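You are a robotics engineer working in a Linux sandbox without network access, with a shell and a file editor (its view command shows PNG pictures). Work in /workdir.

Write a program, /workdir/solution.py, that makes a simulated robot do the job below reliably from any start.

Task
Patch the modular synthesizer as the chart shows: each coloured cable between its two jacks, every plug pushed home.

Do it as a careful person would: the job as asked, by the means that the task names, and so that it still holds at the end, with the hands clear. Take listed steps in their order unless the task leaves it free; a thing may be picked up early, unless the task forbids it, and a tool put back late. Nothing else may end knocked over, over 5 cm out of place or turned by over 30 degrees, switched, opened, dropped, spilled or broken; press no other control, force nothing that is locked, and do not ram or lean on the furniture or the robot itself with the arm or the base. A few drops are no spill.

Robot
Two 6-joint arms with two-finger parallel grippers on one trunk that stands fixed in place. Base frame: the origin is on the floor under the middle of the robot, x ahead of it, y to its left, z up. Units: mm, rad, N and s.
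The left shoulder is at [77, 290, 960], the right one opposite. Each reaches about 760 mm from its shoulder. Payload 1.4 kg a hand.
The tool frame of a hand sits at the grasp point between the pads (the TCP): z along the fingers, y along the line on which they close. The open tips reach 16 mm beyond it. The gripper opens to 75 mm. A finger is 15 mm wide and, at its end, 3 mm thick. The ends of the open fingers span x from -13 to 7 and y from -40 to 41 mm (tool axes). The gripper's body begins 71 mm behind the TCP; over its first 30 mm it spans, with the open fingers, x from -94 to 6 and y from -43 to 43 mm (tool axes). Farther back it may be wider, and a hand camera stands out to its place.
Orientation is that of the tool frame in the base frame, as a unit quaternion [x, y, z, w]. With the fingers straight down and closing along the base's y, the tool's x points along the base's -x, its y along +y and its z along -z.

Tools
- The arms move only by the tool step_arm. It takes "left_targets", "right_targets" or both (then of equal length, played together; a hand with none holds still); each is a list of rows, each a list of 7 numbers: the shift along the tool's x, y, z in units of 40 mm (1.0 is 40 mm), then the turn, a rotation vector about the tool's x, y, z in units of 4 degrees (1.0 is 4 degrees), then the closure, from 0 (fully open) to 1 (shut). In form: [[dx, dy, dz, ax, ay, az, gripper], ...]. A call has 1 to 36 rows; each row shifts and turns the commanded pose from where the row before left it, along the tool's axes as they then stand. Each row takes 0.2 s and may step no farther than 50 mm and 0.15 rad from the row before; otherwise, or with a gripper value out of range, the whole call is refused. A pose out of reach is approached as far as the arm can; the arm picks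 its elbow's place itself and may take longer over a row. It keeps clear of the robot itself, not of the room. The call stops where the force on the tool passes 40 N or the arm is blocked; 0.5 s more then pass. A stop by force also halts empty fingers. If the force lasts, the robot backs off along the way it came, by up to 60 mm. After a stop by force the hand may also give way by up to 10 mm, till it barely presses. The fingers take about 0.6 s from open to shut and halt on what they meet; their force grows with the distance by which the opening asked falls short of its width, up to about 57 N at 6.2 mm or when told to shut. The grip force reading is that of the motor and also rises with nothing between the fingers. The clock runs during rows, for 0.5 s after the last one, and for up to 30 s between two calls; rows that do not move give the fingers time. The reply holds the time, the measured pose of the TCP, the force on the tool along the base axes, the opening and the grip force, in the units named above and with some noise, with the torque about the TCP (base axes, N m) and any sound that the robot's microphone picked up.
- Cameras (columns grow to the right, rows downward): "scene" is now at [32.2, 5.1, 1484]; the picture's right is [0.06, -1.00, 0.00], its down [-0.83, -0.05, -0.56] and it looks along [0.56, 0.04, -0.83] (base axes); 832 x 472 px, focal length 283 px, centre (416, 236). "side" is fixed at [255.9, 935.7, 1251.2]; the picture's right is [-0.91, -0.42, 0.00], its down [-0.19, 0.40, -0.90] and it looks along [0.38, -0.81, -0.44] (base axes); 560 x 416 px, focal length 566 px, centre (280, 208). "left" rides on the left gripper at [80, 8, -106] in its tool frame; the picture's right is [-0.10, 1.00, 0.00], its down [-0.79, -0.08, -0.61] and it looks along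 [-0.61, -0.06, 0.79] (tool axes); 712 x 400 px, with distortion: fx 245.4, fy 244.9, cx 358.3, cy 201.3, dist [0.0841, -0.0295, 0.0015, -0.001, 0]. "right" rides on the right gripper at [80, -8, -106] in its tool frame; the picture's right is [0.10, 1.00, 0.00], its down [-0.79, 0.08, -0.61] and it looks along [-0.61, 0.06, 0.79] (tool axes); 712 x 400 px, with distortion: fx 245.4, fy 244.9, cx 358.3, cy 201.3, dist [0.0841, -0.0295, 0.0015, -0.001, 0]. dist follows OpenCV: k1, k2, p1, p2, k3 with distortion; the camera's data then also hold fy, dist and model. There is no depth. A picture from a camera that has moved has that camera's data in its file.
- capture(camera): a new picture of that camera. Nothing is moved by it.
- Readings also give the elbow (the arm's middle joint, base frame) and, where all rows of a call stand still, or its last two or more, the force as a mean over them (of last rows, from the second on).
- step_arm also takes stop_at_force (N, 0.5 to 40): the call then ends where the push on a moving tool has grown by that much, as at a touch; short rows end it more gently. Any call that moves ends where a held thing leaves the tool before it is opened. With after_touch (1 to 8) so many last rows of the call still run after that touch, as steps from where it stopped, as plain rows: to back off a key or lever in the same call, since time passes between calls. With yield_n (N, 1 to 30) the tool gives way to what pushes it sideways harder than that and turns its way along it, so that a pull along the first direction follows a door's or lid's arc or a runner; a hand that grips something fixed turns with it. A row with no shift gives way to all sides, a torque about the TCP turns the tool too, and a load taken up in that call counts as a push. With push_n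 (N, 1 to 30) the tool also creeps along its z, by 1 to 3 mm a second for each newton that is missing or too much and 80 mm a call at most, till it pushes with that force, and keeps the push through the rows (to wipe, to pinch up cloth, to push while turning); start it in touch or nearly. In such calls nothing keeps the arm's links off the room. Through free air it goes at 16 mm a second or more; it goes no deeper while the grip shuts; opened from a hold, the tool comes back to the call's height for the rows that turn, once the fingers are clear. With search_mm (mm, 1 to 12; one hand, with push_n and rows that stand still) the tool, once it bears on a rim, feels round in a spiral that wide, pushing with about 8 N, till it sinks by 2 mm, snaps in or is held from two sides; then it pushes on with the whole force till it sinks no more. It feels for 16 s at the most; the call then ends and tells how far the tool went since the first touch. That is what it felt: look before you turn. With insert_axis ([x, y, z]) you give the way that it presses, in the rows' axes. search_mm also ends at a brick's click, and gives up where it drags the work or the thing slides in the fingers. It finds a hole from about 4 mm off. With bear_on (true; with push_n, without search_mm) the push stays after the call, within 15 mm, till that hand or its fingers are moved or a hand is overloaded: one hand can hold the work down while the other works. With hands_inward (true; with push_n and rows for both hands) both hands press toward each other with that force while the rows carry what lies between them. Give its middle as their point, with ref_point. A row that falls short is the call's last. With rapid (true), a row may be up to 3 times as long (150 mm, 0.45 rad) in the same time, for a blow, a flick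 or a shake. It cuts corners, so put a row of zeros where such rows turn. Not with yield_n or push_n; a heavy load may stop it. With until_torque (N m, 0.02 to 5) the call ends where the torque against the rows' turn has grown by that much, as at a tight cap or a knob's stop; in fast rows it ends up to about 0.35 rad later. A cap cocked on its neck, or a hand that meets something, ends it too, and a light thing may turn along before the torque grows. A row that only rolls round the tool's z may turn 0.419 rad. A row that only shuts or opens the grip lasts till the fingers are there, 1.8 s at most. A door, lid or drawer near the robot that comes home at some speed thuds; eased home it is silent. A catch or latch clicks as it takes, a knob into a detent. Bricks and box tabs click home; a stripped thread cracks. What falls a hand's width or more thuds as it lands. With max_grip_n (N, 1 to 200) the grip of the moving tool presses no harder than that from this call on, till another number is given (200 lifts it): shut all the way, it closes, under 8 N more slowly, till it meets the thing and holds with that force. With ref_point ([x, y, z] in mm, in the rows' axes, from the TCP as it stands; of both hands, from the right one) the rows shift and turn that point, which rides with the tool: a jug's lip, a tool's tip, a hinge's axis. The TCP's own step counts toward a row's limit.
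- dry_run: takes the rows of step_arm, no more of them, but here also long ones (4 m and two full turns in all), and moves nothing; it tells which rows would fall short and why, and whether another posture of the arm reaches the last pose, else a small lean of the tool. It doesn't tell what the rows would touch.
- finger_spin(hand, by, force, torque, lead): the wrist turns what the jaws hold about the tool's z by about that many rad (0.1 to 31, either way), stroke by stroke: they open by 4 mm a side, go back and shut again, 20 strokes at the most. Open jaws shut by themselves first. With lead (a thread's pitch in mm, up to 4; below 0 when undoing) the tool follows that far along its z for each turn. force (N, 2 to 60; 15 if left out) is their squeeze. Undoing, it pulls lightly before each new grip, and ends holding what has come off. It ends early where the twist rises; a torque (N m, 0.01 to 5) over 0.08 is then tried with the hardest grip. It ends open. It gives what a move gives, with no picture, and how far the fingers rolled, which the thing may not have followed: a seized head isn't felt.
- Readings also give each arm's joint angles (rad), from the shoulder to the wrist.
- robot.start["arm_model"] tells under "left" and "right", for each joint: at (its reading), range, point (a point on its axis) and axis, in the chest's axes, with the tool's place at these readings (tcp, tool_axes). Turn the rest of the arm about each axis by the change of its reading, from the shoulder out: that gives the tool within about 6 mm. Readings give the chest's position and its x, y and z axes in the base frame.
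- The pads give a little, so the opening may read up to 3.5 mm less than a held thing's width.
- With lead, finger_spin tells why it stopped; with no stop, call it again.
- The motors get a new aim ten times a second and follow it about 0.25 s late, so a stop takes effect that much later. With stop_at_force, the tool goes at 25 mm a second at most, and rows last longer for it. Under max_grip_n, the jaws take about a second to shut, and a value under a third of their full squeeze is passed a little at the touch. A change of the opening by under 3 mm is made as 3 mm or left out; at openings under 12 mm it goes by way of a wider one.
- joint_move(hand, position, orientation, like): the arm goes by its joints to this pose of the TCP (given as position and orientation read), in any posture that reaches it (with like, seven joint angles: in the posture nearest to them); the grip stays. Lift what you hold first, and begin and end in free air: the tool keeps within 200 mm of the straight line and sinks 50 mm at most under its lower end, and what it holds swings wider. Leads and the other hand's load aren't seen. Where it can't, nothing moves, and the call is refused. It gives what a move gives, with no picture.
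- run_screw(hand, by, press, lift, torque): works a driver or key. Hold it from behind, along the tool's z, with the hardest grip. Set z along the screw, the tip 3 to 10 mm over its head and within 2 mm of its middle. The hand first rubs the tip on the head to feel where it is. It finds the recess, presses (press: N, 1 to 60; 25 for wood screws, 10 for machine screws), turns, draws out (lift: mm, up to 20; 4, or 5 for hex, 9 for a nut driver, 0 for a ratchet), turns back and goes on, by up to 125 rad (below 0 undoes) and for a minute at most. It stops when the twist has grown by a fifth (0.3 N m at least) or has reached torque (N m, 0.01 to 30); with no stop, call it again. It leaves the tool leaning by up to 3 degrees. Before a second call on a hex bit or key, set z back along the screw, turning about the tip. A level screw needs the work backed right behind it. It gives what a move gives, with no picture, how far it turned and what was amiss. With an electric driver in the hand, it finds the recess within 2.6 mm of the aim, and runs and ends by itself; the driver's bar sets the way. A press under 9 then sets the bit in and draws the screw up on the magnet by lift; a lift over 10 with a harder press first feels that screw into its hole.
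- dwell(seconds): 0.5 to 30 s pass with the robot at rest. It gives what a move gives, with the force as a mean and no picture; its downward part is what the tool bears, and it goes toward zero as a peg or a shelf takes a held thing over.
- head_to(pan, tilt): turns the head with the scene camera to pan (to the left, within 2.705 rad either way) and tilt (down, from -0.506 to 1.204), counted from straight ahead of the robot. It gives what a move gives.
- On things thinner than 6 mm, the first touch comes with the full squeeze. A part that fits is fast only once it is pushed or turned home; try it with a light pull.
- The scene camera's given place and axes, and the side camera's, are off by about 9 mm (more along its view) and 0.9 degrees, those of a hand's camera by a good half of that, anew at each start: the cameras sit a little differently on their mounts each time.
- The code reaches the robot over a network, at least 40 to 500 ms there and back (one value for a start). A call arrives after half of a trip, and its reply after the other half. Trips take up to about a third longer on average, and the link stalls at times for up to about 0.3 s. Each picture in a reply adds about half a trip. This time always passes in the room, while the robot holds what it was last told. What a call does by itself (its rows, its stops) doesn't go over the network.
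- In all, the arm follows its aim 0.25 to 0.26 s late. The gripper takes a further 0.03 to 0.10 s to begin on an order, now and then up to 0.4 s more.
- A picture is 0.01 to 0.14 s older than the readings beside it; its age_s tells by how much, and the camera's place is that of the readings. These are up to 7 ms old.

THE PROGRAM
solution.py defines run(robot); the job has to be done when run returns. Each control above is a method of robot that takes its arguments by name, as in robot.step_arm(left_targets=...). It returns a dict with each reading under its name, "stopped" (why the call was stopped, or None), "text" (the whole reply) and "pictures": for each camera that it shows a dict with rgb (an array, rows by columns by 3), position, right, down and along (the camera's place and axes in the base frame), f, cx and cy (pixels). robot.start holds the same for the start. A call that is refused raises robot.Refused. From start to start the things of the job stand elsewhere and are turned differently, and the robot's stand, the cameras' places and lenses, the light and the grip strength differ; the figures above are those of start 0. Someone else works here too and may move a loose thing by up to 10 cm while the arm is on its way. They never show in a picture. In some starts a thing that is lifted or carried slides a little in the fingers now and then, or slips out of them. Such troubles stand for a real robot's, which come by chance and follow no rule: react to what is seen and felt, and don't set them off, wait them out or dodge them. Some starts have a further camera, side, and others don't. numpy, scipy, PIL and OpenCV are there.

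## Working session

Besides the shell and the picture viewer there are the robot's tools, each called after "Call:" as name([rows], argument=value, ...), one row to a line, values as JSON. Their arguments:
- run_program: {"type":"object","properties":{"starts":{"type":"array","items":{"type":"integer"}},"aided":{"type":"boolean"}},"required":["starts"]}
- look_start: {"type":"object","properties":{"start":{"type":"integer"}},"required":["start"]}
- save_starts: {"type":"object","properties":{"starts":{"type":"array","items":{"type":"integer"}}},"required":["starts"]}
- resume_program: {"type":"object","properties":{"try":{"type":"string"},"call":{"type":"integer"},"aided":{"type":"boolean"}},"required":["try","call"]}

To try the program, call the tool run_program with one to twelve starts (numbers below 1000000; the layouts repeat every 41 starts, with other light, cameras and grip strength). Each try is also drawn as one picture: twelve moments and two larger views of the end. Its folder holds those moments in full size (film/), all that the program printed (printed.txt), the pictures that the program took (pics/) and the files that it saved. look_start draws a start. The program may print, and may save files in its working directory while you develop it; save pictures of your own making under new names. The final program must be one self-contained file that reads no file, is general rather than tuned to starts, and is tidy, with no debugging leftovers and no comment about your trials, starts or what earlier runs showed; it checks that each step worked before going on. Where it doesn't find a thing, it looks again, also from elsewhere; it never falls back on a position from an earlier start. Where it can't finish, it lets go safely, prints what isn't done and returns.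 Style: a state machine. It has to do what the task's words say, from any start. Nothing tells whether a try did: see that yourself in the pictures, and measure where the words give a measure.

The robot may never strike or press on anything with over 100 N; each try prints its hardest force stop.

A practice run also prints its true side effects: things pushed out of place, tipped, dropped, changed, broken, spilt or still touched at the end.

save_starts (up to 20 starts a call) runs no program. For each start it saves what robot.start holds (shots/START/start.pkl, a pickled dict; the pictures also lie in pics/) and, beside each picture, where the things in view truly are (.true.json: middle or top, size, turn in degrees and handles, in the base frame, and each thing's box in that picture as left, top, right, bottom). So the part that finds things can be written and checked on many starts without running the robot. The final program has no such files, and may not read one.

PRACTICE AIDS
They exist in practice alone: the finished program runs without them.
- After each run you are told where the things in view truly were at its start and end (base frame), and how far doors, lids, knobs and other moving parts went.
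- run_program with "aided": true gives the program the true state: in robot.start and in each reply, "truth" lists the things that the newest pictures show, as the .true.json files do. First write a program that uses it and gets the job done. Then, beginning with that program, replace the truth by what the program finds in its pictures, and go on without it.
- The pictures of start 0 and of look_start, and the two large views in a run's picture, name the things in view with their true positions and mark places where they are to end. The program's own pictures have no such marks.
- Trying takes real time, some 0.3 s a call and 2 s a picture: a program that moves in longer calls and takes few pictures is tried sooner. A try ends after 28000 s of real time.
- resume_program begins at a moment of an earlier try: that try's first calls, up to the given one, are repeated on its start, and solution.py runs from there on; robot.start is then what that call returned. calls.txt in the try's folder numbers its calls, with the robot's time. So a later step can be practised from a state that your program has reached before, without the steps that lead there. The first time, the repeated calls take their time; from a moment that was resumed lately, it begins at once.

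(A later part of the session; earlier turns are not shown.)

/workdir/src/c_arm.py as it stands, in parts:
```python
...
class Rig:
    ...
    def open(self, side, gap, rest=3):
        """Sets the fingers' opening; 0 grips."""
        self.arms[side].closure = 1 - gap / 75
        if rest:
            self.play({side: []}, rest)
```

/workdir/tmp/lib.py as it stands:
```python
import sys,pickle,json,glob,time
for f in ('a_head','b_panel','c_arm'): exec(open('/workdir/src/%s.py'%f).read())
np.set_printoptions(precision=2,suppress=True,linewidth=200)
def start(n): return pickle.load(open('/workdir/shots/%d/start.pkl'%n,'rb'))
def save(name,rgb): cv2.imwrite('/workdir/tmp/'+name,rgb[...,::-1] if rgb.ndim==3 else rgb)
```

View /workdir/start0/pics/000_scene.png

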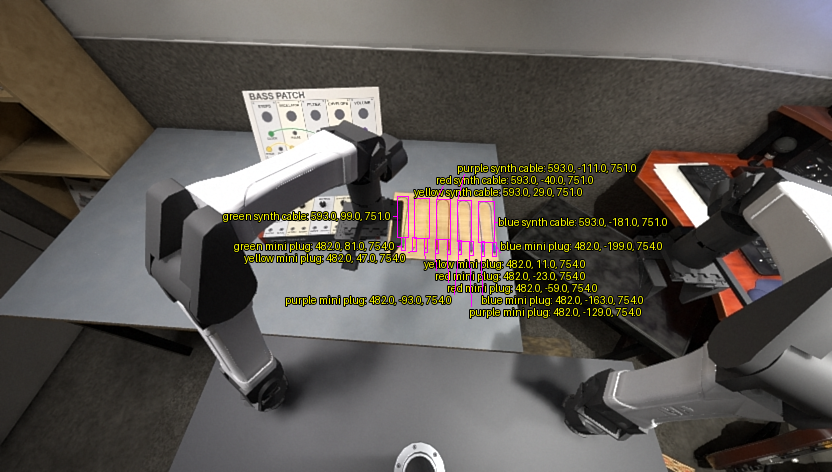

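View /workdir/start0/pics/000_side.png

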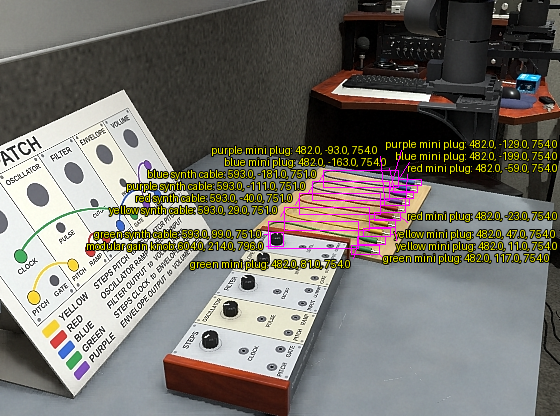

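```bash
cd /workdir; ls runs runs/013_start3 runs/013_start3/pics runs/012_start3 runs/012_start3/pics; cat solution.py | tail -80; cat tmp/base1.py | tail -60; cat shots/3/pics/*scene.true.json | head -c 3000
```

```text
runs:
003_start4
004_start0
005_start20
006_start20
007_start20
008_start20
009_start20
010_start20
011_start20
012_start20
012_start3
013_start3

runs/012_start3:
cal.pk
calls.txt
film
film.png
left00.pkl
left01.pkl
left02.pkl
left03.pkl
left03_0.pkl
left03_1.pkl
left03_2.pkl
left04.pkl
left05.pkl
left06.pkl
left07.pkl
left08.pkl
left09.pkl
left10.pkl
left11.pkl
left11_0.pkl
left11_1.pkl
left11_2.pkl
left12.pkl
left13.pkl
left14.pkl
left15.pkl
left16.pkl
left17.pkl
left18.pkl
left19.pkl
left19_0.pkl
left19_1.pkl
left19_2.pkl
left20.pkl
left21.pkl
left22.pkl
left23.pkl
left24.pkl
left25.pkl
pics
printed.txt
right00.pkl
right01.pkl
right02.pkl
right03.pkl
right03_0.pkl
right03_1.pkl
right03_2.pkl
right04.pkl
right05.pkl
right06.pkl
right07.pkl
right08.pkl
right09.pkl
right10.pkl
right11.pkl
right11_0.pkl
right11_1.pkl
right11_2.pkl
right12.pkl
right13.pkl
right14.pkl
right15.pkl
scene.pkl
solution.py

runs/012_start3/pics:
000_left.json
000_left.png
000_right.json
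000_right.png
000_scene.json
000_scene.png
000_side.json
000_side.png
004_scene.json
004_scene.png
007_left.json
007_left.png
009_left.json
009_left.png
012_left.json
012_left.png
014_left.json
014_left.png
018_left.json
018_left.png
021_left.json
021_left.png
025_left.json
025_left.png
028_left.json
028_left.png
030_left.json
030_left.png
033_left.json
033_left.png
035_left.json
035_left.png
038_left.json
038_left.png
040_left.json
040_left.png
043_left.json
043_left.png
045_left.json
045_left.png
049_left.json
049_left.png
052_left.json
052_left.png
056_left.json
056_left.png
058_left.json
058_left.png
061_left.json
061_left.png
063_left.json
063_left.png
066_left.json
066_left.png
068_left.json
068_left.png
071_left.json
071_left.png
073_left.json
073_left.png
076_left.json
076_left.png
079_left.json
079_left.png
083_left.json
083_left.png
087_left.json
087_left.png
089_left.json
089_left.png
092_left.json
092_left.png
094_left.json
094_left.png
097_left.json
097_left.png
099_left.json
099_left.png
101_left.json
101_left.png
107_right.json
107_right.png
109_right.json
109_right.png
111_right.json
111_right.png
114_right.json
114_right.png
117_right.json
117_right.png
120_right.json
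120_right.png
124_right.json
124_right.png
126_right.json
126_right.png
129_right.json
129_right.png
131_right.json
131_right.png
133_right.json
133_right.png
136_right.json
136_right.png
138_right.json
138_right.png
140_right.json
140_right.png
142_right.json
142_right.png
146_right.json
146_right.png
149_right.json
149_right.png
152_right.json
152_right.png
155_right.json
155_right.png
157_right.json
157_right.png
159_right.json
159_right.png
161_right.json
161_right.png

runs/013_start3:
calls.txt
film
film.png
g0.pkl
g1.pkl
g2.pkl
g2l.pkl
g3.pkl
g4.pkl
pics
printed.txt
solution.py

runs/013_start3/pics:
000_left.json
000_left.png
000_right.json
000_right.png
000_scene.json
000_scene.png
000_side.json
000_side.png
004_right.json
004_right.png
005_side.json
005_side.png
006_scene.json
006_scene.png
008_right.json
008_right.png
012_right.json
012_right.png
013_left.json
013_left.png
015_right.json
015_right.png
016_side.json
016_side.png
020_left.json
020_left.png
        for count in range(40):
            tool, points, axes = self.chain(joints)
            miss = np.r_[(goal.p - tool.p) / 200, cv2.Rodrigues(goal.R @ tool.R.T)[0].ravel()]
            if norm(miss) < 2e-5:
                return joints
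            if count > 8 and norm(miss) > 0.97 * before:
                break
            before = norm(miss)
            jacobian = np.vstack([np.cross(axes, tool.p - points).T / 200, axes.T])
            step = np.linalg.solve(jacobian.T @ jacobian + 2e-4 * np.eye(6), jacobian.T @ miss)
            joints = np.clip(joints + step * min(1.0, 0.6 / np.abs(step).max()), low, high)
        return None


import time,pickle
np.set_printoptions(precision=2,suppress=True,linewidth=200)
KEYS=('t:','left_','right_','chest','head','left joints','right joints')
def notes(r): return [l for l in r['text'].split('\n') if not l.startswith(KEYS)]
class Bot:
    def __init__(s,robot):
        s.r=robot;s.last=robot.start;H=('left','right')
        s.k={h:Kinematics(robot.start['arm_model'][h],np.array([0,0,960.])) for h in H}
        s.cmd={h:s.pose(h) for h in H}
        s.g={h:0. if s.last[h+'_finger_gap']>74 else (1. if s.last[h+'_grasp_force']>10 else 1-s.last[h+'_finger_gap']/75) for h in H}
    def q(s,h): return np.array(s.last[h+'_joint angles'])[s.k[h].used]
    def pose(s,h): return Pose(s.last[h+'_position'],s.k[h].forward(s.q(h)).R)
    def path(s,h,goal,step,joint):
        a=s.cmd[h]
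        if joint:
            q0=s.k[h].solve(a,s.q(h));q0=s.q(h) if q0 is None else q0
            q1=s.k[h].solve(goal,q0);assert q1 is not None,('unreachable',goal.p)
            P=[s.k[h].forward(q0+(q1-q0)*u) for u in np.linspace(0,1,11)]
            L=sum(max(norm(x.minus(y)[:3])/step,norm(x.minus(y)[3:])/.11) for x,y in zip(P,P[1:]));n=int(L)+1
            return [s.k[h].forward(q0+(q1-q0)*(i+1)/n) for i in range(n)]
        d=goal.minus(a);n=int(max(norm(d[:3])/step,norm(d[3:])/.12))+1
        return [a.nudged(d*(i+1)/n) for i in range(n)]
    def play(s,h,P,g=None,rest=0,quiet=False,**kw):
        if g is not None: s.g[h]=g
        rows=[]
        for x in P:
            d=s.cmd[h].inv()@x;rows.append([float(v) for v in (*(d.p/40),*(np.degrees(turn_vector(d.R))/4),s.g[h])]);s.cmd[h]=x
        rows+=[[0,0,0,0,0,0,s.g[h]]]*rest;t0=time.time()
        while rows:
            s.last=s.r.step_arm(**{h+'_targets':rows[:36]},**kw);rows=rows[36:]
        d=s.pose(h).minus(s.cmd[h])
        if not quiet: print(h,'t',s.last['t'],'p',s.pose(h).p,'err',d[:3],np.degrees(d[3:]),'F',s.last[h+'_force'],'gap',s.last[h+'_finger_gap'],s.last[h+'_grasp_force'],notes(s.last),'w%.1f'%(time.time()-t0))
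        if s.last['stopped']: s.cmd[h]=s.pose(h)
        return s.last
    def go(s,h,p,R,g=None,step=30,joint=False,**kw):
        return s.play(h,s.path(h,Pose(p,R),step,joint),g,**kw)
    def cap(s,c,name=None):
        r=s.r.capture(camera=c);s.truth=r.get('truth')
        if name: pickle.dump({**s.last,**r},open(name+'.pkl','wb'))
        return View(r['pictures'][c])
    def settle(s,h,p,n=3,tol=0.7):
        for i in range(n):
            e=p-s.pose(h).p
            if norm(e)<tol or norm(e)>15: break
            s.go(h,s.cmd[h].p+e*0.6,s.cmd[h].R,rest=1,quiet=True)
def plugs(tr,col): return [t for t in tr if t['name']==col+' mini plug']
def axis(t):
    y=np.radians(t['yaw']);a=np.radians(t['tilt']);return np.array([-np.sin(a)*np.sin(y),np.sin(a)*np.cos(y),np.cos(a)])
ori=hand_axes;Rz=about_z
def tip_of(b,J,cam='side',col='green'):
    b.cap(cam)
    t=min(plugs(b.truth,col),key=lambda t:norm(t['centre']-J));a=axis(t);tip=t['centre']-25*a
    print('  tip-jack',tip-J,'tilt',t['tilt'],t['yaw'],a,b.last['left_moment'])
    return tip,a
def run(robot):
    b=Bot(robot)
    print(robot.start['chest position'],robot.start['chest axes'])
    b.go('left',[360,220,930],ori(0,0),0.88,joint=True,rest=2)
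    b.go('right',[360,70,980],ori(90,53),0,joint=True,rest=3);b.cap('right','g0');b.cap('side');b.cap('scene')
    b.go('right',[360,130,950],ori(90,53),0,rest=3);b.cap('right','g1')
    b.go('right',[360,20,980],ori(90,53),0,rest=3)
    b.go('left',[400,220,930],ori(-90,0),0.88,joint=True,rest=3);b.cap('right','g2');b.cap('left','g2l')
    b.go('right',[400,120,950],ori(90,53),0,rest=3);b.cap('right','g3');b.cap('side')
    b.go('right',[360,-100,980],ori(90,53),0,rest=3)
    b.go('left',[330,250,900],ori(0,-20),0.0,joint=True,rest=3);b.cap('left','g4')
    b.go('left',[330,250,900],ori(-90,0,-30),0.0,joint=True,rest=3);b.cap('left','g5')
import time,pickle
np.set_printoptions(precision=2,suppress=True,linewidth=200)
KEYS=('t:','left_','right_','chest','head','left joints','right joints')
def notes(r): return [l for l in r['text'].split('\n') if not l.startswith(KEYS)]
class Bot:
    def __init__(s,robot):
        s.r=robot;s.last=robot.start;H=('left','right')
        s.k={h:Kinematics(robot.start['arm_model'][h],np.array([0,0,960.])) for h in H}
        s.cmd={h:s.pose(h) for h in H}
        s.g={h:0. if s.last[h+'_finger_gap']>74 else (1. if s.last[h+'_grasp_force']>10 else 1-s.last[h+'_finger_gap']/75) for h in H}
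    def q(s,h): return np.array(s.last[h+'_joint angles'])[s.k[h].used]
    def pose(s,h): return Pose(s.last[h+'_position'],s.k[h].forward(s.q(h)).R)
    def path(s,h,goal,step,joint):
        a=s.cmd[h]
        if joint:
            q0=s.k[h].solve(a,s.q(h));q0=s.q(h) if q0 is None else q0
            q1=s.k[h].solve(goal,q0);assert q1 is not None,('unreachable',goal.p)
            P=[s.k[h].forward(q0+(q1-q0)*u) for u in np.linspace(0,1,11)]
            L=sum(max(norm(x.minus(y)[:3])/step,norm(x.minus(y)[3:])/.11) for x,y in zip(P,P[1:]));n=int(L)+1
            return [s.k[h].forward(q0+(q1-q0)*(i+1)/n) for i in range(n)]
        d=goal.minus(a);n=int(max(norm(d[:3])/step,norm(d[3:])/.12))+1
        return [a.nudged(d*(i+1)/n) for i in range(n)]
    def play(s,h,P,g=None,rest=0,quiet=False,**kw):
        if g is not None: s.g[h]=g
        rows=[]
        for x in P:
            d=s.cmd[h].inv()@x;rows.append([float(v) for v in (*(d.p/40),*(np.degrees(turn_vector(d.R))/4),s.g[h])]);s.cmd[h]=x
        rows+=[[0,0,0,0,0,0,s.g[h]]]*rest;t0=time.time()
        while rows:
            s.last=s.r.step_arm(**{h+'_targets':rows[:36]},**kw);rows=rows[36:]
        d=s.pose(h).minus(s.cmd[h])
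        if not quiet: print(h,'t',s.last['t'],'p',s.pose(h).p,'err',d[:3],np.degrees(d[3:]),'F',s.last[h+'_force'],'gap',s.last[h+'_finger_gap'],s.last[h+'_grasp_force'],notes(s.last),'w%.1f'%(time.time()-t0))
        if s.last['stopped']: s.cmd[h]=s.pose(h)
        return s.last
    def go(s,h,p,R,g=None,step=30,joint=False,**kw):
        return s.play(h,s.path(h,Pose(p,R),step,joint),g,**kw)
    def cap(s,c,name=None):
        r=s.r.capture(camera=c);s.truth=r.get('truth')
        if name: pickle.dump({**s.last,**r},open(name+'.pkl','wb'))
        return View(r['pictures'][c])
    def settle(s,h,p,n=3,tol=0.7):
        for i in range(n):
            e=p-s.pose(h).p
            if norm(e)<tol or norm(e)>15: break
            s.go(h,s.cmd[h].p+e*0.6,s.cmd[h].R,rest=1,quiet=True)
def plugs(tr,col): return [t for t in tr if t['name']==col+' mini plug']
def axis(t):
    y=np.radians(t['yaw']);a=np.radians(t['tilt']);return np.array([-np.sin(a)*np.sin(y),np.sin(a)*np.cos(y),np.cos(a)])
ori=hand_axes;Rz=about_z
def tip_of(b,J,cam='side',col='green'):
    b.cap(cam)
    t=min(plugs(b.truth,col),key=lambda t:norm(t['centre']-J));a=axis(t);tip=t['centre']-25*a
    print('  tip-jack',tip-J,'tilt',t['tilt'],t['yaw'],a,b.last['left_moment'])
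    return tip,a
{"time_s": 0.0, "things": [{"name": "yellow synth cable", "centre": [476.0, -87.0, 751.0], "corners": [[549.0, -106.0, 751.0], [551.0, -80.0, 751.0], [389.0, -63.0, 754.0], [387.0, -99.0, 754.0]], "top_z": 754.0, "box": [460, 194, 480, 246]}, {"name": "yellow mini plug", "centre": [367.0, -61.0, 754.0], "size": [10.0, 10.0, 50.0], "yaw": -94.0, "tilt": 90, "foot_top_z": [749.0, 759.0], "box": [457, 244, 462, 261]}, {"name": "yellow mini plug", "centre": [364.0, -97.0, 754.0], "size": [10.0, 10.0, 50.0], "yaw": -94.0, "tilt": 90, "foot_top_z": [749.0, 759.0], "box": [471, 246, 476, 263]}, {"name": "red synth cable", "centre": [471.0, -157.0, 751.0], "corners": [[544.0, -176.0, 751.0], [546.0, -149.0, 751.0], [384.0, -133.0, 754.0], [382.0, -169.0, 754.0]], "top_z": 754.0, "box": [486, 198, 504, 250]}, {"name": "red mini plug", "centre": [361.0, -131.0, 754.0], "size": [10.0, 10.0, 50.0], "yaw": -94.0, "tilt": 90, "foot_top_z": [749.0, 759.0], "box": [484, 248, 489, 265]}, {"name": "red mini plug", "centre": [359.0, -167.0, 754.0], "size": [10.0, 10.0, 50.0], "yaw": -94.0, "tilt": 90, "foot_top_z": [749.0, 759.0], "box": [498, 250, 503, 268]}, {"name": "blue synth cable", "centre": [461.0, -297.0, 751.0], "corners": [[534.0, -315.0, 751.0], [536.0, -289.0, 751.0], [374.0, -273.0, 754.0], [372.0, -308.0, 754.0]], "top_z": 754.0, "box": [539, 204, 557, 258]}, {"name": "blue mini plug", "centre": [351.0, -271.0, 754.0], "size": [10.0, 10.0, 50.0], "yaw": -94.0, "tilt": 90, "foot_top_z": [749.0, 759.0], "box": [540, 256, 544, 274]}, {"name": "blue mini plug", "centre": [349.0, -307.0, 754.0], "size": [10.0, 10.0, 50.0], "yaw": -94.0, "tilt": 90, "foot_top_z": [749.0, 759.0], "box": [554, 258, 559, 277]}, {"name": "green synth cable", "centre": [481.0, -18.0, 751.0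], "corners": [[555.0, -37.0, 751.0], [557.0, -9.0, 751.0], [394.0, 7.0, 754.0], [392.0, -29.0, 754.0]], "top_z": 754.0, "box": [433, 191, 455, 242]}, {"name": "green mini plug", "centre": [372.0, 8.0, 754.0], "size": [10.0, 10.0, 50.0], "yaw": -94.0, "tilt": 90, "foot_top_z": [749.0, 759.0], "box": [430, 240, 435, 257]}, {"name": "green mini plug", "centre": [369.0, -27.0, 754.0], "size": [10.0, 10.0, 50.0], "yaw": -94.0, "tilt": 90, "foot_top_z": [749.0, 759.0], "box": [444, 242, 449, 259]}, {"name": "purple synth cable", "centre": [466.0, -227.0, 751.0], "corners": [[539.0, -246.0, 751.0], [541.0, -219.0, 751.0], [379.0, -203.0, 754.0], [377.0, -239.0, 754.0]], "top_z": 754.0, "box": [513, 205, 530, 254]}, {"name": "purple mini plug", "centre": [356.0, -201.0, 754.0], "size": [10.0, 10.0, 50.0], "yaw": -94.0, "tilt": 90, "foot_top_z": [749.0, 759.0], "box": [512, 252, 516, 270]}, {"name": "purple mini plug", "centre": [354.0, -237.0, 754.0], "size": [10.0, 10.0, 50.0], "yaw": -94.0, "tilt": 90, "foot_top_z": [749.0, 759.0], "box": [526, 254, 531, 272]}, {"name": "modular gain knob", "centre": [499.0, 143.0, 796.0], "handles": [[499.0, 143.0, 797.0]], "moves": "turns", "axis": [0.0, 0.0, -1.
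```

```bash
cd /workdir; cat tmp/mont.py; for d in runs/00[5-9]* runs/01[01]*; do echo $d; ls $d/pics/*.png | xargs -n1 basename | tr '\n' ' '; echo; ls $d/*.pkl 2>/dev/null| xargs -n1 basename | tr '\n' ' '; echo; done; python3 tmp/mont.py tmp/a.png 2 1 runs/013_start3/pics/004_right.png runs/013_start3/pics/012_right.png runs/013_start3/pics/013_left.png runs/013_start3/pics/015_right.png
```

```text
import sys,cv2,numpy as np
def mont(files,out,cols,scale=1.0,crop=None):
    ims=[]
    for f in files:
        im=cv2.imread(f)
        if im is None: continue
        if crop: im=im[crop[1]:crop[3],crop[0]:crop[2]]
        im=cv2.resize(im,None,fx=scale,fy=scale,interpolation=cv2.INTER_CUBIC if scale>1 else cv2.INTER_AREA)
        cv2.putText(im,f[-32:],(4,14),0,0.45,(0,255,255),1)
        ims.append(im)
    h=max(i.shape[0] for i in ims);w=max(i.shape[1] for i in ims)
    rows=(len(ims)+cols-1)//cols
    M=np.zeros((rows*h,cols*w,3),np.uint8)
    for k,i in enumerate(ims):
        M[k//cols*h:k//cols*h+i.shape[0],k%cols*w:k%cols*w+i.shape[1]]=i
    cv2.imwrite(out,M)
if __name__=='__main__':
    mont(sys.argv[4:],sys.argv[1],int(sys.argv[2]),float(sys.argv[3]))
runs/005_start20
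000_left.png 000_right.png 000_scene.png 000_side.png 002_left.png 003_side.png 005_left.png 008_left.png 009_side.png 011_left.png 012_side.png 014_left.png 015_side.png 018_left.png 019_side.png 021_left.png 022_side.png 024_left.png 025_side.png 028_left.png 029_side.png 031_left.png 032_side.png 
l0.pkl l1.pkl l2.pkl l3.pkl l4.pkl l5.pkl l6.pkl l7.pkl l8.pkl l9.pkl 
runs/006_start20
000_left.png 000_right.png 000_scene.png 000_side.png 001_side.png 002_side.png 003_side.png 004_side.png 005_side.png 006_side.png 007_side.png 008_side.png 014_left.png 015_side.png 020_left.png 021_side.png 027_left.png 028_side.png 033_left.png 034_side.png 040_left.png 041_side.png 047_left.png 048_side.png 053_left.png 054_side.png 060_left.png 061_side.png 063_side.png 066_side.png 068_side.png 070_side.png 072_side.png 075_side.png 077_side.png 079_side.png 081_side.png 084_side.png 086_side.png 088_side.png 090_side.png 093_side.png 095_side.png 097_side.png 098_left.png 
h15.pkl h30.pkl h5.pkl l3.pkl post.pkl pre.pkl 
runs/007_start20
000_left.png 000_right.png 000_scene.png 000_side.png 002_scene.png 012_left.png 013_side.png 019_left.png 020_side.png 026_left.png 027_side.png 034_left.png 035_side.png 
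h0.pkl h1.pkl h2.pkl h3.pkl 
runs/008_start20
000_left.png 000_right.png 000_scene.png 000_side.png 
fric.pkl 
runs/009_start20
000_left.png 000_right.png 000_scene.png 000_side.png 012_left.png 013_side.png 018_left.png 019_side.png 025_left.png 026_side.png 032_left.png 033_side.png 038_left.png 039_side.png 045_left.png 046_side.png 048_left.png 049_side.png 055_left.png 056_side.png 058_side.png 060_side.png 063_side.png 065_side.png 067_side.png 069_side.png 071_side.png 074_side.png 076_side.png 078_side.png 080_side.png 082_side.png 085_side.png 087_side.png 089_side.png 091_side.png 092_left.png 
h0.pkl h1.pkl h2.pkl h3.pkl h4.pkl h5.pkl h6.pkl post.pkl pre.pkl 
runs/010_start20
000_left.png 000_right.png 000_scene.png 000_side.png 

runs/011_start20
000_left.png 000_right.png 000_scene.png 000_side.png 012_left.png 013_side.png 018_left.png 019_side.png 024_left.png 025_side.png 031_left.png 032_side.png 038_left.png 039_side.png 044_left.png 045_side.png 051_left.png 052_side.png 058_left.png 059_side.png 061_side.png 063_side.png 066_side.png 068_side.png 070_side.png 072_side.png 075_side.png 077_side.png 079_side.png 081_side.png 083_side.png 086_side.png 088_side.png 090_side.png 092_side.png 094_side.png 095_left.png 
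h0.pkl h1.pkl h2.pkl h3.pkl h4.pkl h5.pkl h6.pkl post.pkl pre.pkl basename: missing operand
Try 'basename --help' for more information.
```

View /workdir/tmp/a.png

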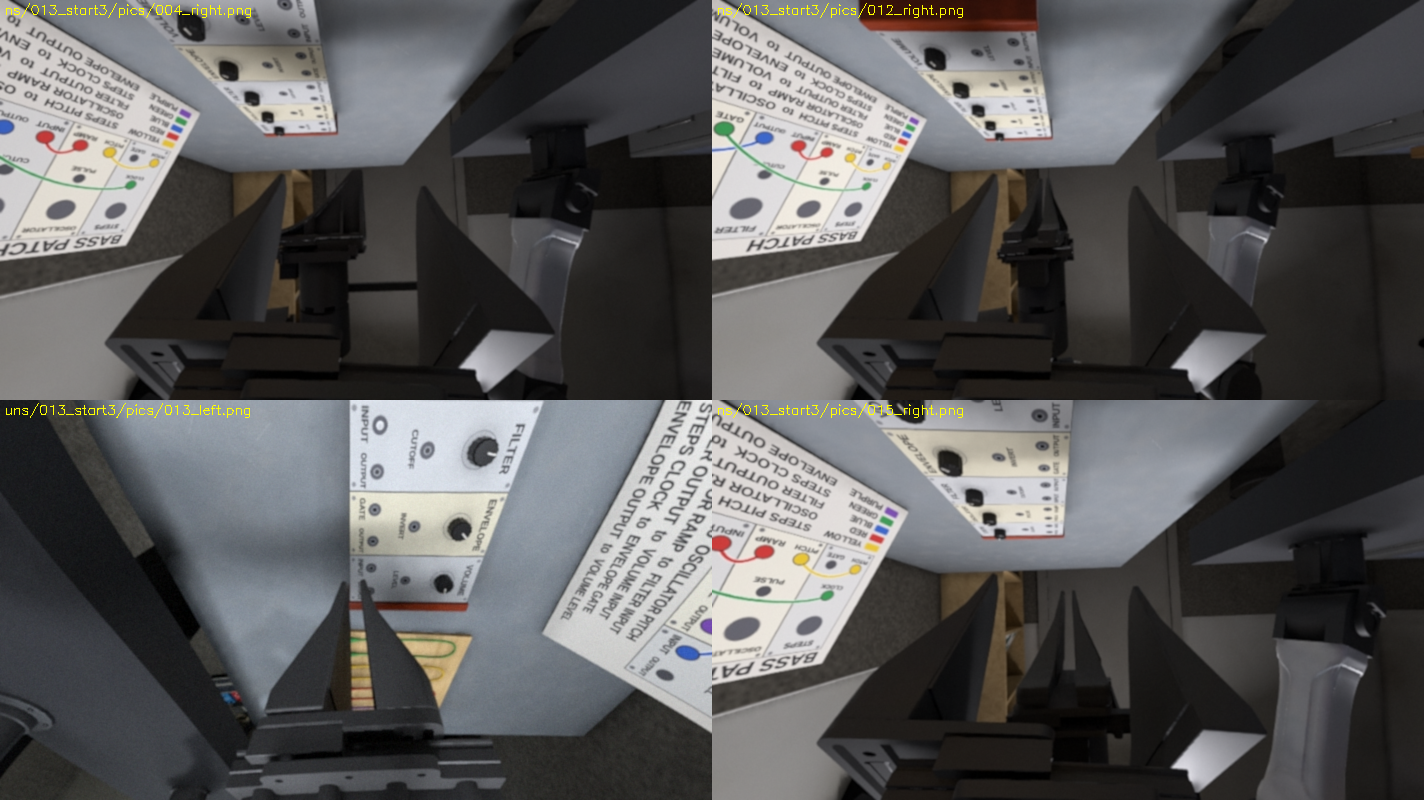

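```bash
cd /workdir; python3 tmp/mont.py tmp/a.png 2 1 runs/011_start20/pics/012_left.png runs/011_start20/pics/031_left.png runs/011_start20/pics/058_left.png runs/011_start20/pics/095_left.png runs/011_start20/pics/059_side.png runs/011_start20/pics/094_side.png; cat runs/011_start20/printed.txt | cut -c1-260 | tail -60; cat tmp/ex_ins.py
```

```text
left t 8.0 p [368.   86.9 773.9] err [-1.6   0.21 24.77] [-0.07  0.94  0.7 ] F [0.9, 0.6, 0.5] gap 30.4 0.1 ["stopped in row 10 (left hand): the force on the tool changed by as much as was asked; the commanded pose now lies on the row's line, as far along as t
left t 9.8 p [367.6  86.9 774.1] err [-0.4  0.   0.2] [ 0.12  0.01 -0.16] F [3.4, -1.5, 0.4] gap 8.4 57.9 [] w0.8
left t 11.0 p [365.5  87.3 832.2] err [-2.5  0.4 -1.7] [-0.39  0.49 -1.19] F [3.6, -0.9, -0.4] gap 8.4 57.9 [] w0.8
jack [437.93 318.45 788.  ]
left t 14.2 p [362.5  88.2 870.9] err [-5.5  1.3 -9.1] [ 0.95  1.41 -1.42] F [1.7, -1.3, -0.5] gap 8.4 58.5 [] w2.8
left t 16.5 p [438.1 320.2 859.9] err [ 0.17  1.75 -3.1 ] [-0.14  0.08  0.91] F [-1.3, -0.1, 1.1] gap 8.4 57.9 [] w1.8
   track [ 3.5  -3.41  4.32] [ 2.99 -1.32  2.5 ] 13
  tip-jack [ 5.76  0.5  50.03] tilt 3 -88.0 [0.05 0.   1.  ] [-0.04, 0.04, 0.03]
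left t 18.1 p [432.9 318.  837.2] err [ 1.7  -1.66 -2.35] [ 0.   0.1 -1. ] F [0.3, 0.1, 1.9] gap 8.4 58.2 [] w0.8
   track [ 4.29 -3.73  5.87] [ 2.82 -1.46  1.88] 16
  tip-jack [-1.24  0.5  30.03] tilt 3 -88.0 [0.05 0.   1.  ] [-0.03, 0.0, -0.02]
left t 22.8 p [432.1 318.7 835.3] err [ 1.13  0.14 -3.03] [ 0.09 -0.04 -0.21] F [-0.1, 0.4, 2.1] gap 8.4 58.2 [] w0.8
   track [-4.07 -5.44  7.05] [ 3.34 -2.23  4.68] 9
  tip-jack [-2.11  0.47 30.1 ] tilt 5 -88.0 [0.09 0.   1.  ] [-0.02, 0.05, 0.03]
left t 25.9 p [428.5 317.8 815.2] err [-3.19 -0.47 -7.24] [-0.09  3.62 -0.16] F [0.7, -0.7, 1.4] gap 8.4 57.8 ['left hand out of reach, approached as far as the arm can: row 1 (row 1: joint 4 at its end (1 is at the shoulder); short by 4.0 mm and 0.017 rad)'] 
   track [7.27 8.61 0.48] [0.45 4.86 2.23] 16
  tip-jack [-2.84 -0.59 17.31] tilt 9 -88.0 [0.16 0.01 0.99] [-0.05, 0.06, 0.05]
left t 29.9 p [431.9 318.4 822.8] err [-0.25 -0.49  3.  ] [-0.31  8.96 -0.  ] F [-0.2, -0.9, 1.2] gap 8.4 58.4 ['left hand out of reach, approached as far as the arm can: row 1 (row 1: joint 4 at its end (1 is at the shoulder); short by 2.0 mm and 0.07 rad)'] 
   track [5.13 6.53 0.65] [0.19 2.23 1.25] 17
  tip-jack [-2.41  0.43 13.24] tilt 8 -88.0 [0.14 0.   0.99] [0.0, 0.09, 0.01]
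left t 34.4 p [430.  318.8 813.8] err [-1.97  0.41  4.31] [-0.39  8.76 -0.06] F [-0.7, 0.1, 2.3] gap 8.4 57.9 [] w0.7
   track [3.59 4.96 0.63] [-0.32 -0.28  3.33] 16
  tip-jack [-1.98 -0.56  4.19] tilt 7 -88.0 [0.12 0.   0.99] [0.0, 0.06, 0.0]
left t 39.0 p [432.7 318.3 818.3] err [ 0.88 -0.18  7.9 ] [-0.41  7.65 -0.22] F [0.4, 0.2, -2.9] gap 8.4 57.6 [] w0.8
   track [5.03 9.25 1.15] [-0.2  -0.3   2.19] 18
  tip-jack [-1.54  0.46  4.14] tilt 6 -88.0 [0.1  0.   0.99] [0.0, 0.02, 0.02]
left t 43.5 p [431.2 317.4 817.4] err [ 0.12 -0.18  6.86] [-0.38  7.64 -0.12] F [-1.2, -0.1, -3.5] gap 8.4 58.3 [] w0.7
  tip-jack [-1.24  0.53  3.03] tilt 3 -89.0 [0.05 0.   1.  ] [-0.01, 0.03, 0.03]
left t 47.8 p [429.8 318.  806.8] err [-3.87  0.4   3.09] [-0.53  9.06 -0.01] F [-0.6, 0.5, 1.6] gap 8.4 57.5 [] w0.6
  tip-jack [-2.24 -0.47 -0.97] tilt 3 -89.0 [0.05 0.   1.  ] [0.0, 0.04, 0.01]
left t 49.1 p [430.5 318.4 805.7] err [-3.17  0.8   4.99] [-0.5   8.66  0.05] F [0.3, -1.2, 1.9] gap 8.4 58.3 [] w0.6
  tip-jack [-1.68 -0.48 -1.94] tilt 4 -89.0 [0.07 0.   1.  ] [-0.01, 0.04, 0.05]
left t 50.4 p [430.9 317.8 804.4] err [-2.77  0.2   6.69] [-0.46  8.15 -0.06] F [-3.8, -0.1, 5.2] gap 8.4 58.1 [] w0.7
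  tip-jack [-1.68 -0.48 -2.94] tilt 4 -89.0 [0.07 0.   1.  ] [-0.01, 0.1, 0.05]
left t 51.6 p [431.  317.2 803.5] err [-2.67 -0.4   8.79] [-0.42  7.81 -0.06] F [-9.7, -0.7, 9.9] gap 8.4 57.9 [] w0.6
  tip-jack [-1.68 -0.48 -2.94] tilt 4 -89.0 [0.07 0.   1.  ] [0.0, 0.18, 0.02]
left t 53.0 p [430.8 317.6 802.2] err [-2.87  0.   10.49] [-0.36  7.24 -0.06] F [-13.5, -0.3, 11.6] gap 8.4 57.9 [] w0.7
  tip-jack [-2.11 -0.49 -3.9 ] tilt 5 -89.0 [0.09 0.   1.  ] [0.02, 0.19, 0.06]
left t 54.2 p [430.7 318.1 799.1] err [-2.97  0.5  10.39] [-0.27  7.35 -0.04] F [-8.9, -0.3, 8.7] gap 8.4 57.7 [] w0.6
  tip-jack [-2.11 -0.49 -6.9 ] tilt 5 -89.0 [0.09 0.   1.  ] [0.01, 0.16, 0.07]
left t 55.5 p [430.6 317.4 798.4] err [-3.07 -0.2  12.69] [-0.31  6.78 -0.06] F [-14.5, -0.3, 13.8] gap 8.4 58.5 [] w0.5
  tip-jack [-2.11 -0.49 -6.9 ] tilt 5 -89.0 [0.09 0.   1.  ] [0.01, 0.28, 0.08]
left t 56.8 p [430.6 318.  797.8] err [-3.07  0.4  15.09] [-0.16  6.03 -0.14] F [-22.6, -1.7, 18.6] gap 8.4 58.3 [] w0.6
  tip-jack [-2.54 -0.5  -6.86] tilt 6 -89.0 [0.1  0.   0.99] [0.03, 0.3, 0.1]
left t 58.0 p [430.3 318.4 798. ] err [-3.37  0.8  18.29] [-0.25  5.81  0.01] F [-9.2, -1.2, 13.0] gap 8.4 57.9 ['stops so far: 1, the hardest at 40 N', 'stopped in row 3 (left hand): the force on the tool passed its limit at 40 N (the readings are from after 
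  tip-jack [-2.11 -0.49 -7.9 ] tilt 5 -89.0 [0.09 0.   1.  ] [-0.01, 0.48, 0.03]
left t 59.0 p [430.4 318.9 797.6] err [-3.27  1.3  20.89] [-0.26  5.92  0.01] F [-9.9, 0.1, 20.5] gap 8.4 57.9 ['left hand out of reach, approached as far as the arm can: row 1 (row 1: joint 4 at its end (1 is at the shoulder); short by 20.0 mm and 0.105 rad)'
  tip-jack [-2.11 -0.49 -7.9 ] tilt 5 -89.0 [0.09 0.   1.  ] [-0.06, 0.68, 0.06]
left t 60.3 p [429.4 318.8 794.3] err [-4.27  1.2  20.59] [-0.31  6.32  0.01] F [-15.8, -0.3, 32.3] gap 8.4 57.9 ['stops so far: 1, the hardest at 40 N'] w0.5
  tip-jack [-2.11 -0.49 -7.9 ] tilt 5 -89.0 [0.09 0.   1.  ] [-0.08, 1.12, 0.08]
left t 61.8 p [430.5 318.6 797.1] err [-3.17  1.   26.39] [-0.26  5.92  0.01] F [-10.6, -0.1, 22.8] gap 8.4 57.4 ['stops so far: 2, the hardest at 40 N', 'stopped in row 3 (left hand): the force on the tool passed its limit at 40 N (the readings are from after
  tip-jack [-2.11 -0.49 -7.9 ] tilt 5 -89.0 [0.09 0.   1.  ] [-0.04, 0.83, 0.06]
left t 62.7 p [430.7 318.6 796.7] err [-2.97  1.   28.99] [-0.27  5.98  0.01] F [-16.8, 0.6, 29.4] gap 8.4 58.4 ['left hand out of reach, approached as far as the arm can: row 1 (row 1: joint 4 at its end (1 is at the shoulder); short by 28.0 mm and 0.105 rad)
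  tip-jack [-2.11 -0.49 -7.9 ] tilt 5 -89.0 [0.09 0.   1.  ] [-0.07, 0.97, 0.06]
left t 63.9 p [430.8 318.4 796.7] err [-2.87  0.8  31.99] [-0.27  6.09 -0.11] F [-8.4, -0.1, 22.9] gap 8.4 58.3 ['stops so far: 3, the hardest at 40 N', 'stopped in row 3 (left hand): the force on the tool passed its limit at 40 N (the readings are from after 
  tip-jack [-1.67 -0.51 -7.94] tilt 4 -88.0 [0.07 0.   1.  ] [-0.04, 0.81, 0.11]
left t 64.7 p [430.6 317.8 796. ] err [-3.07  0.2  34.29] [-0.28  6.15 -0.11] F [-12.4, 0.4, 28.7] gap 8.4 58.0 ['left hand out of reach, approached as far as the arm can: row 1 (row 1: joint 4 at its end (1 is at the shoulder); short by 16.0 mm and 0.052 rad)
  tip-jack [-1.67 -0.51 -7.94] tilt 4 -88.0 [0.07 0.   1.  ] [-0.05, 1.01, 0.05]
left t 66.0 p [430.8 317.8 796.3] err [-2.87  0.2  37.59] [-0.27  6.04 -0.11] F [-9.6, 1.1, 25.2] gap 8.4 58.4 ['stops so far: 4, the hardest at 40 N', 'stopped in row 3 (left hand): the force on the tool passed its limit at 40 N (the readings are from after t
  tip-jack [-1.67 -0.51 -8.94] tilt 4 -88.0 [0.07 0.   1.  ] [-0.08, 0.88, 0.07]
def run(robot):
    b=Bot(robot)
    tr=robot.start['truth']
    P=sorted(plugs(tr,'green'),key=lambda t:-t['centre'][1])[1];print(P)
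    b.go('right',[265,-350,976],ori(0,0))
    sy=-2
    sc=np.array([521,233,788])-Rz(sy)@[36,-132,0];S=Pose(sc,Rz(sy));print(sc)
    yaw=P['yaw']+90;c=np.array(P['centre']);ax=Rz(yaw)@[-1,0,0]
    R=ori(yaw,-27);g=c-ax*3
    tcp=g-R@[0,0,8]
    b.go('left',tcp+[0,0,120],ori(yaw,-10),0.6,joint=True)
    b.go('left',tcp+[0,0,25],R)
    r=b.go('left',tcp+[0,0,-12],R,step=3,stop_at_force=8)
    p=b.pose('left').p
    b.go('left',p,b.cmd['left'].R,1,rest=4)
    b.go('left',p+[0,0,60],ori(yaw,-15))
    assert b.last['left_finger_gap']>5
    J=S(JACKS['ENVELOPE GATE']);print('jack',J)
    R=ori(sy,63)
    b.go('left',np.r_[p[:2],880],R,joint=True)
    b.go('left',J+[0,0,75],R)
    for k,dz in enumerate((30,30,15,15,5,5,5)):
        v=b.cap('left','h%d'%k)
        r=track_panel(v.at(S.inv()@v.pose),30)
        if r: d=(S@r[0]).minus(v.pose);print('   track',d[:3],np.degrees(d[3:]),len(r[1]))
        tip,a=tip_of(b,J)
        D=turn(np.cross(a,[0,0,1]))
        m=b.pose('left');R=D@m.R;p=J+[0,0,dz]+D@(m.p-tip)
        b.go('left',p,R);b.settle('left',p)
    b.cap('left','pre');tip_of(b,J)
    c=b.cmd['left']
    for k in range(16):
        b.go('left',c.p-[0,0,3*(k+1)],c.R,rest=2);tip_of(b,J)
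    b.cap('left','post')
```

View /workdir/tmp/a.png

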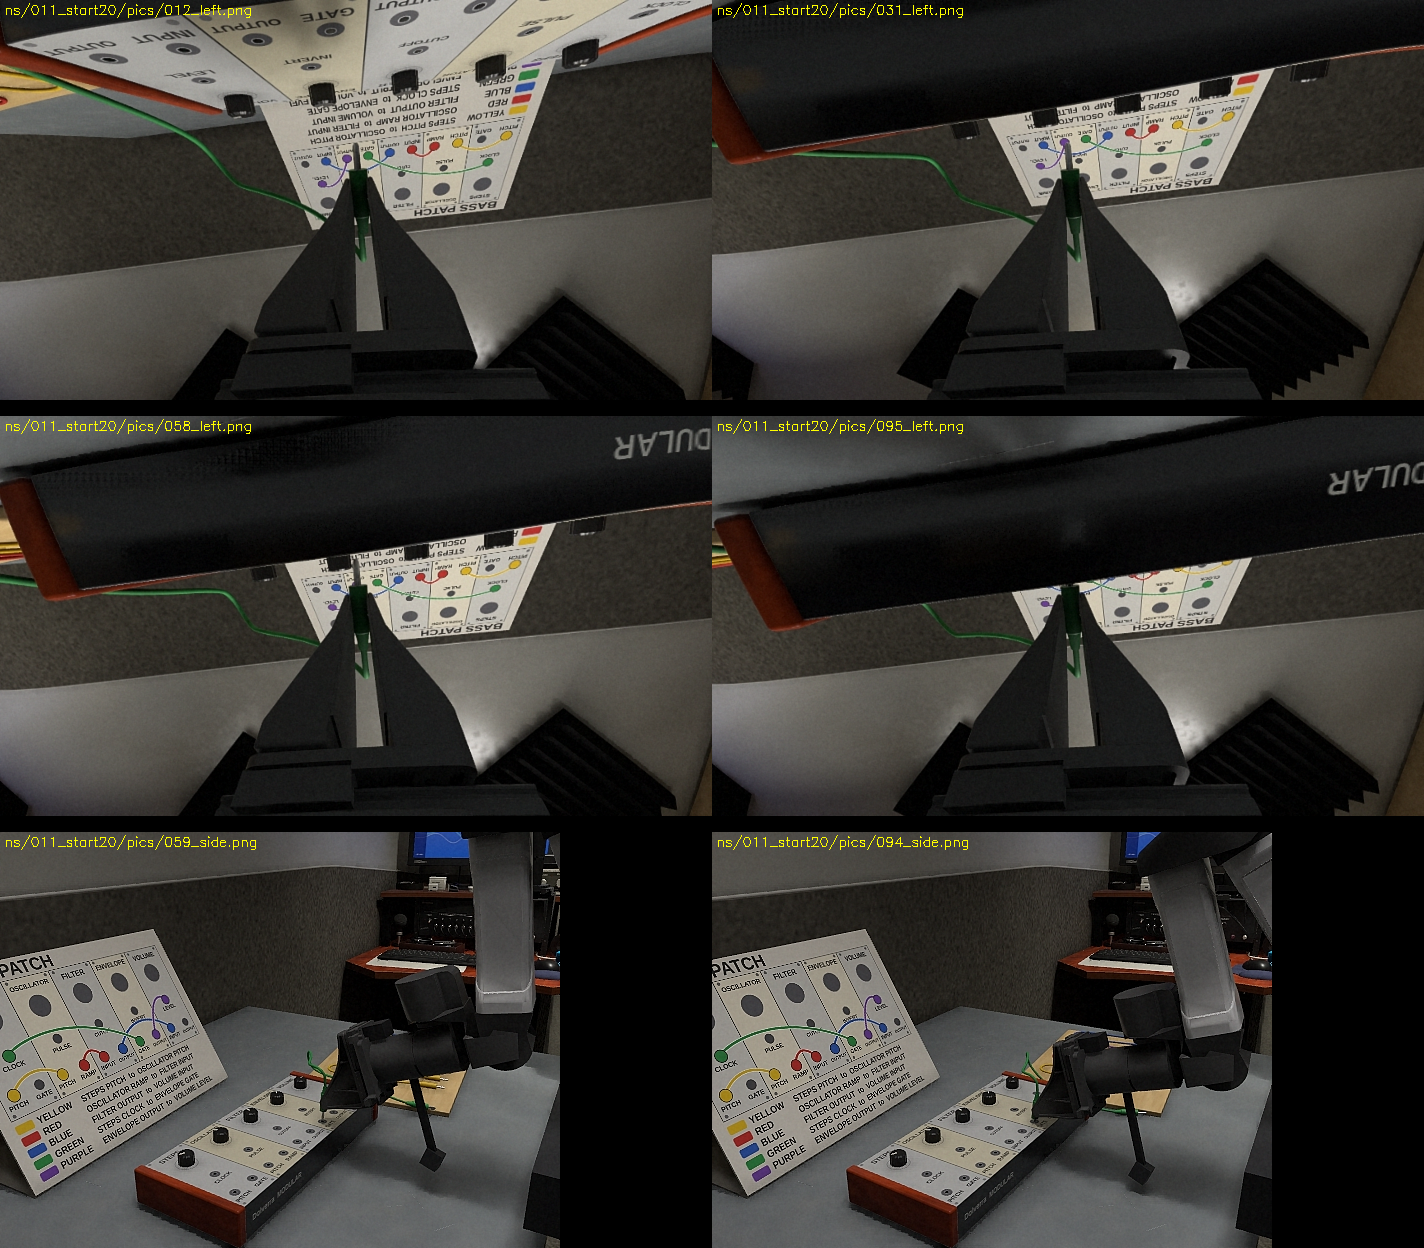

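```bash
cd /workdir; cat tmp/ex_cal.py; cat tmp/t8.py; cat runs/012_start3/printed.txt | cut -c1-200 | head -70; python3 - <<'E'
import pickle
s=pickle.load(open('/workdir/shots/3/start.pkl','rb'))
print(s.keys()); print(s['arm_model']['left']); print({k:v for k,v in s['pictures']['left'].items() if k!='rgb'})
E
```

```text
CAM={'left':np.array([80,8,-106.]),'right':np.array([80,-8,-106.])}
ALONG={'left':unit([-.61,-.06,.79]),'right':unit([-.61,.06,.79])}
HULL=np.array([[0,0,16],[105,0,-106],[80,0,-80],[-94,43,-71],[-94,-43,-71],[0,43,-71],[0,-43,-71],[-44,0,-200]],float)
def run(robot):
    b=Bot(robot)
    b.go('left',[250,450,1000],ori(30,0),1,joint=True);b.go('right',[265,-450,976],ori(0,0),1,joint=True)
    v=b.cap('scene','scene');S,sc=search_panel(v);print(S.p,heading(S.R[:,0]),sc)
    rng=np.random.default_rng(1)
    for h in ('left','right'):
        k=b.k[h];got=[]
        while len(got)<(26 if h=='left' else 16):
            R=ori(rng.uniform(-100,100),rng.uniform(-15,85),rng.uniform(-50,50))
            al=R@ALONG[h]
            if al[2]>-0.35: continue
            aim=S([rng.uniform(-40,40),rng.uniform(-90,90) if h=='left' else rng.uniform(-130,0),0])
            look=unit(al+R@[0,rng.uniform(-.5,.5),0]+rng.normal(0,.15,3))
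            if look[2]>-0.45: continue
            cam=aim-look*rng.uniform(150,300)
            T=Pose(cam-R@CAM[h],R);P=T(HULL)
            if P[:,2].min()<860 or P[:,0].min()<230 or P[:,0].max()>S.p[0]+110: continue
            q=k.solve(T,None,0.08)
            if q is None: continue
            got.append((T,q))
        cur=b.q(h)
        for n in range(len(got)):
            i=int(np.argmin([norm(q-cur) for T,q in got]));T,q=got.pop(i)
            low=min(k.forward(cur+(q-cur)*u)(HULL)[:,2].min() for u in np.linspace(0,1,11))
            if low<840: print('skip');continue
            cur=q
            b.go(h,T.p,T.R,joint=True,rest=3,quiet=True);b.cap(h,'%s%02d'%(h,n))
            if n%8==3:
                for j,d in enumerate(([0,0,25],[0,25,0],[-25,0,0])):
                    if k.solve(T.shifted(d),q,0.03) is None: continue
                    b.go(h,T.p+d,T.R,rest=2,quiet=True);b.go(h,T.p,T.R,rest=3,quiet=True);b.cap(h,'%s%02d_%d'%(h,n,j))
        if h=='left': b.go('left',b.cmd[h].p+[0,0,40],b.cmd[h].R,joint=True);b.go('left',[250,450,1000],ori(30,0),joint=True)
exec(open('/workdir/tmp/lib.py').read())
import os
class Fake: pass
for run in ('runs/012_start3','runs/012_start20'):
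  r=Fake();r.start=start(int(run.split('start')[1]));rig=Rig(r);K=rig.known
  S,sc=search_panel(View(pickle.load(open(run+'/scene.pkl','rb'))['pictures']['scene']),Pose([500,270,788]),np.arange(-60,61,2));K.place_panel(S)
  fs=sorted(glob.glob(run+'/right??*.pkl'));fs=fs[6:]+fs[:6]
  for f in sorted(glob.glob(run+'/left??*.pkl'))+fs:
    h='right' if 'right' in f else 'left'
    d=pickle.load(open(f,'rb'));v=View(d['pictures'][h]);t=time.time();arm=rig.arms[h];b=arm.joints
    arm.read(v.pose@arm.mount.inv());v.side,v.joints=h,arm.joints;K.moved(h,np.abs(arm.joints-b).max())
    T0=K.panel().inv()@rig.pose(h);K.surprise=0;n=K.sight_panel(v);e=(K.panel().inv()@rig.pose(h)).minus(T0)
    print(os.path.basename(f).ljust(14),'%.1f'%(time.time()-t),n,'%.1f'%K.surprise,e[:3],np.degrees(e[3:]))
  print(K.panel().p,heading(K.panel().R[:,0]))
  for h in SIDES: e=K.errors(h);print(np.degrees(e[:6]),np.degrees(e[12:14]),e[14:17],np.degrees(e[17:]))
left t 3.3 p [ 253.   448.5 1001.4] err [ 3.  -1.5  1.4] [ 0.22 -0.09  1.  ] F [1.6, 0.9, 0.6] gap 0.0 44.6 [] w0.7
right t 6.4 p [ 262.4 -450.2  976.3] err [-2.6 -0.2  0.3] [-0.2   0.8  -1.31] F [1.7, -1.8, 0.4] gap 0.0 35.7 [] w0.6
[490.18 275.35 788.  ] -2.0 0.8899486064910889
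left t 123.5 p [472.2 226.3 934.9] err [ 1.48 -0.42  2.43] [-0.08 -1.46 -0.79] F [0.0, 0.3, -0.5] gap 0.0 44.5 [] w0.3
left t 126.8 p [252.9 451.6 999.4] err [ 2.9  1.6 -0.6] [ 0.33 -1.29  1.97] F [-0.2, 1.3, -1.2] gap 0.0 44.6 [] w0.6
dict_keys(['stopped', 'text', 't', 'left_position', 'left_orientation', 'left_force', 'left_moment', 'left_finger_gap', 'left_grasp_force', 'left_joint angles', 'left_elbow', 'right_position', 'right_orientation', 'right_force', 'right_moment', 'right_finger_gap', 'right_grasp_force', 'right_joint angles', 'right_elbow', 'chest position', 'chest axes', 'head pan, tilt', 'pictures', 'arm_model'])
{'at': [0.55955, 0.30543, 0.0, 1.48021, 1.34739, 1.56416, 0.54803], 'range': [[-2.58309, 3.01942], [-1.53589, 2.05949], [0.0, 0.0], [0.03491, 3.05433], [-1.53589, 1.53589], [0.03491, 3.10669], [-2.05949, 2.05949]], 'point': [[60.0, 300.0, -40.9], [76.9, 289.4, 0.0], [76.9, 289.4, 0.0], [144.2, 247.2, 251.8], [357.9, 113.4, 258.2], [392.0, 92.1, 184.5], [358.6, 112.7, 148.9]], 'axis': [[0.0, 0.0, -1.0], [0.5308, 0.8475, 0.0], [0.0, 0.0, 0.0], [0.5308, 0.8475, 0.0], [0.5308, 0.8475, 0.0], [0.8475, -0.5308, 0.0085], [-0.0037, 0.0102, 0.9999]], 'slides': [False, False, False, False, False, False, False], 'tcp': [315.1, 111.9, 17.7], 'tool_axes': [[-0.9999, 0.0115, -0.0038], [0.0116, 0.9999, -0.0101], [0.0037, -0.0102, -0.9999]]}
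{'position': array([ 235.1,  121.4, 1083.2]), 'right': array([ 0.1092,  0.994 , -0.0107]), 'down': array([ 0.7835, -0.0793,  0.6163]), 'along': array([ 0.6117, -0.0757, -0.7874]), 'f': 245.4, 'cx': 358.3, 'cy': 201.3, 'fy': 244.9, 'dist': array([ 0.0841, -0.0295,  0.0015, -0.001 ,  0.    ]), 'model': 'radial', 'age_s': 0.036}
```

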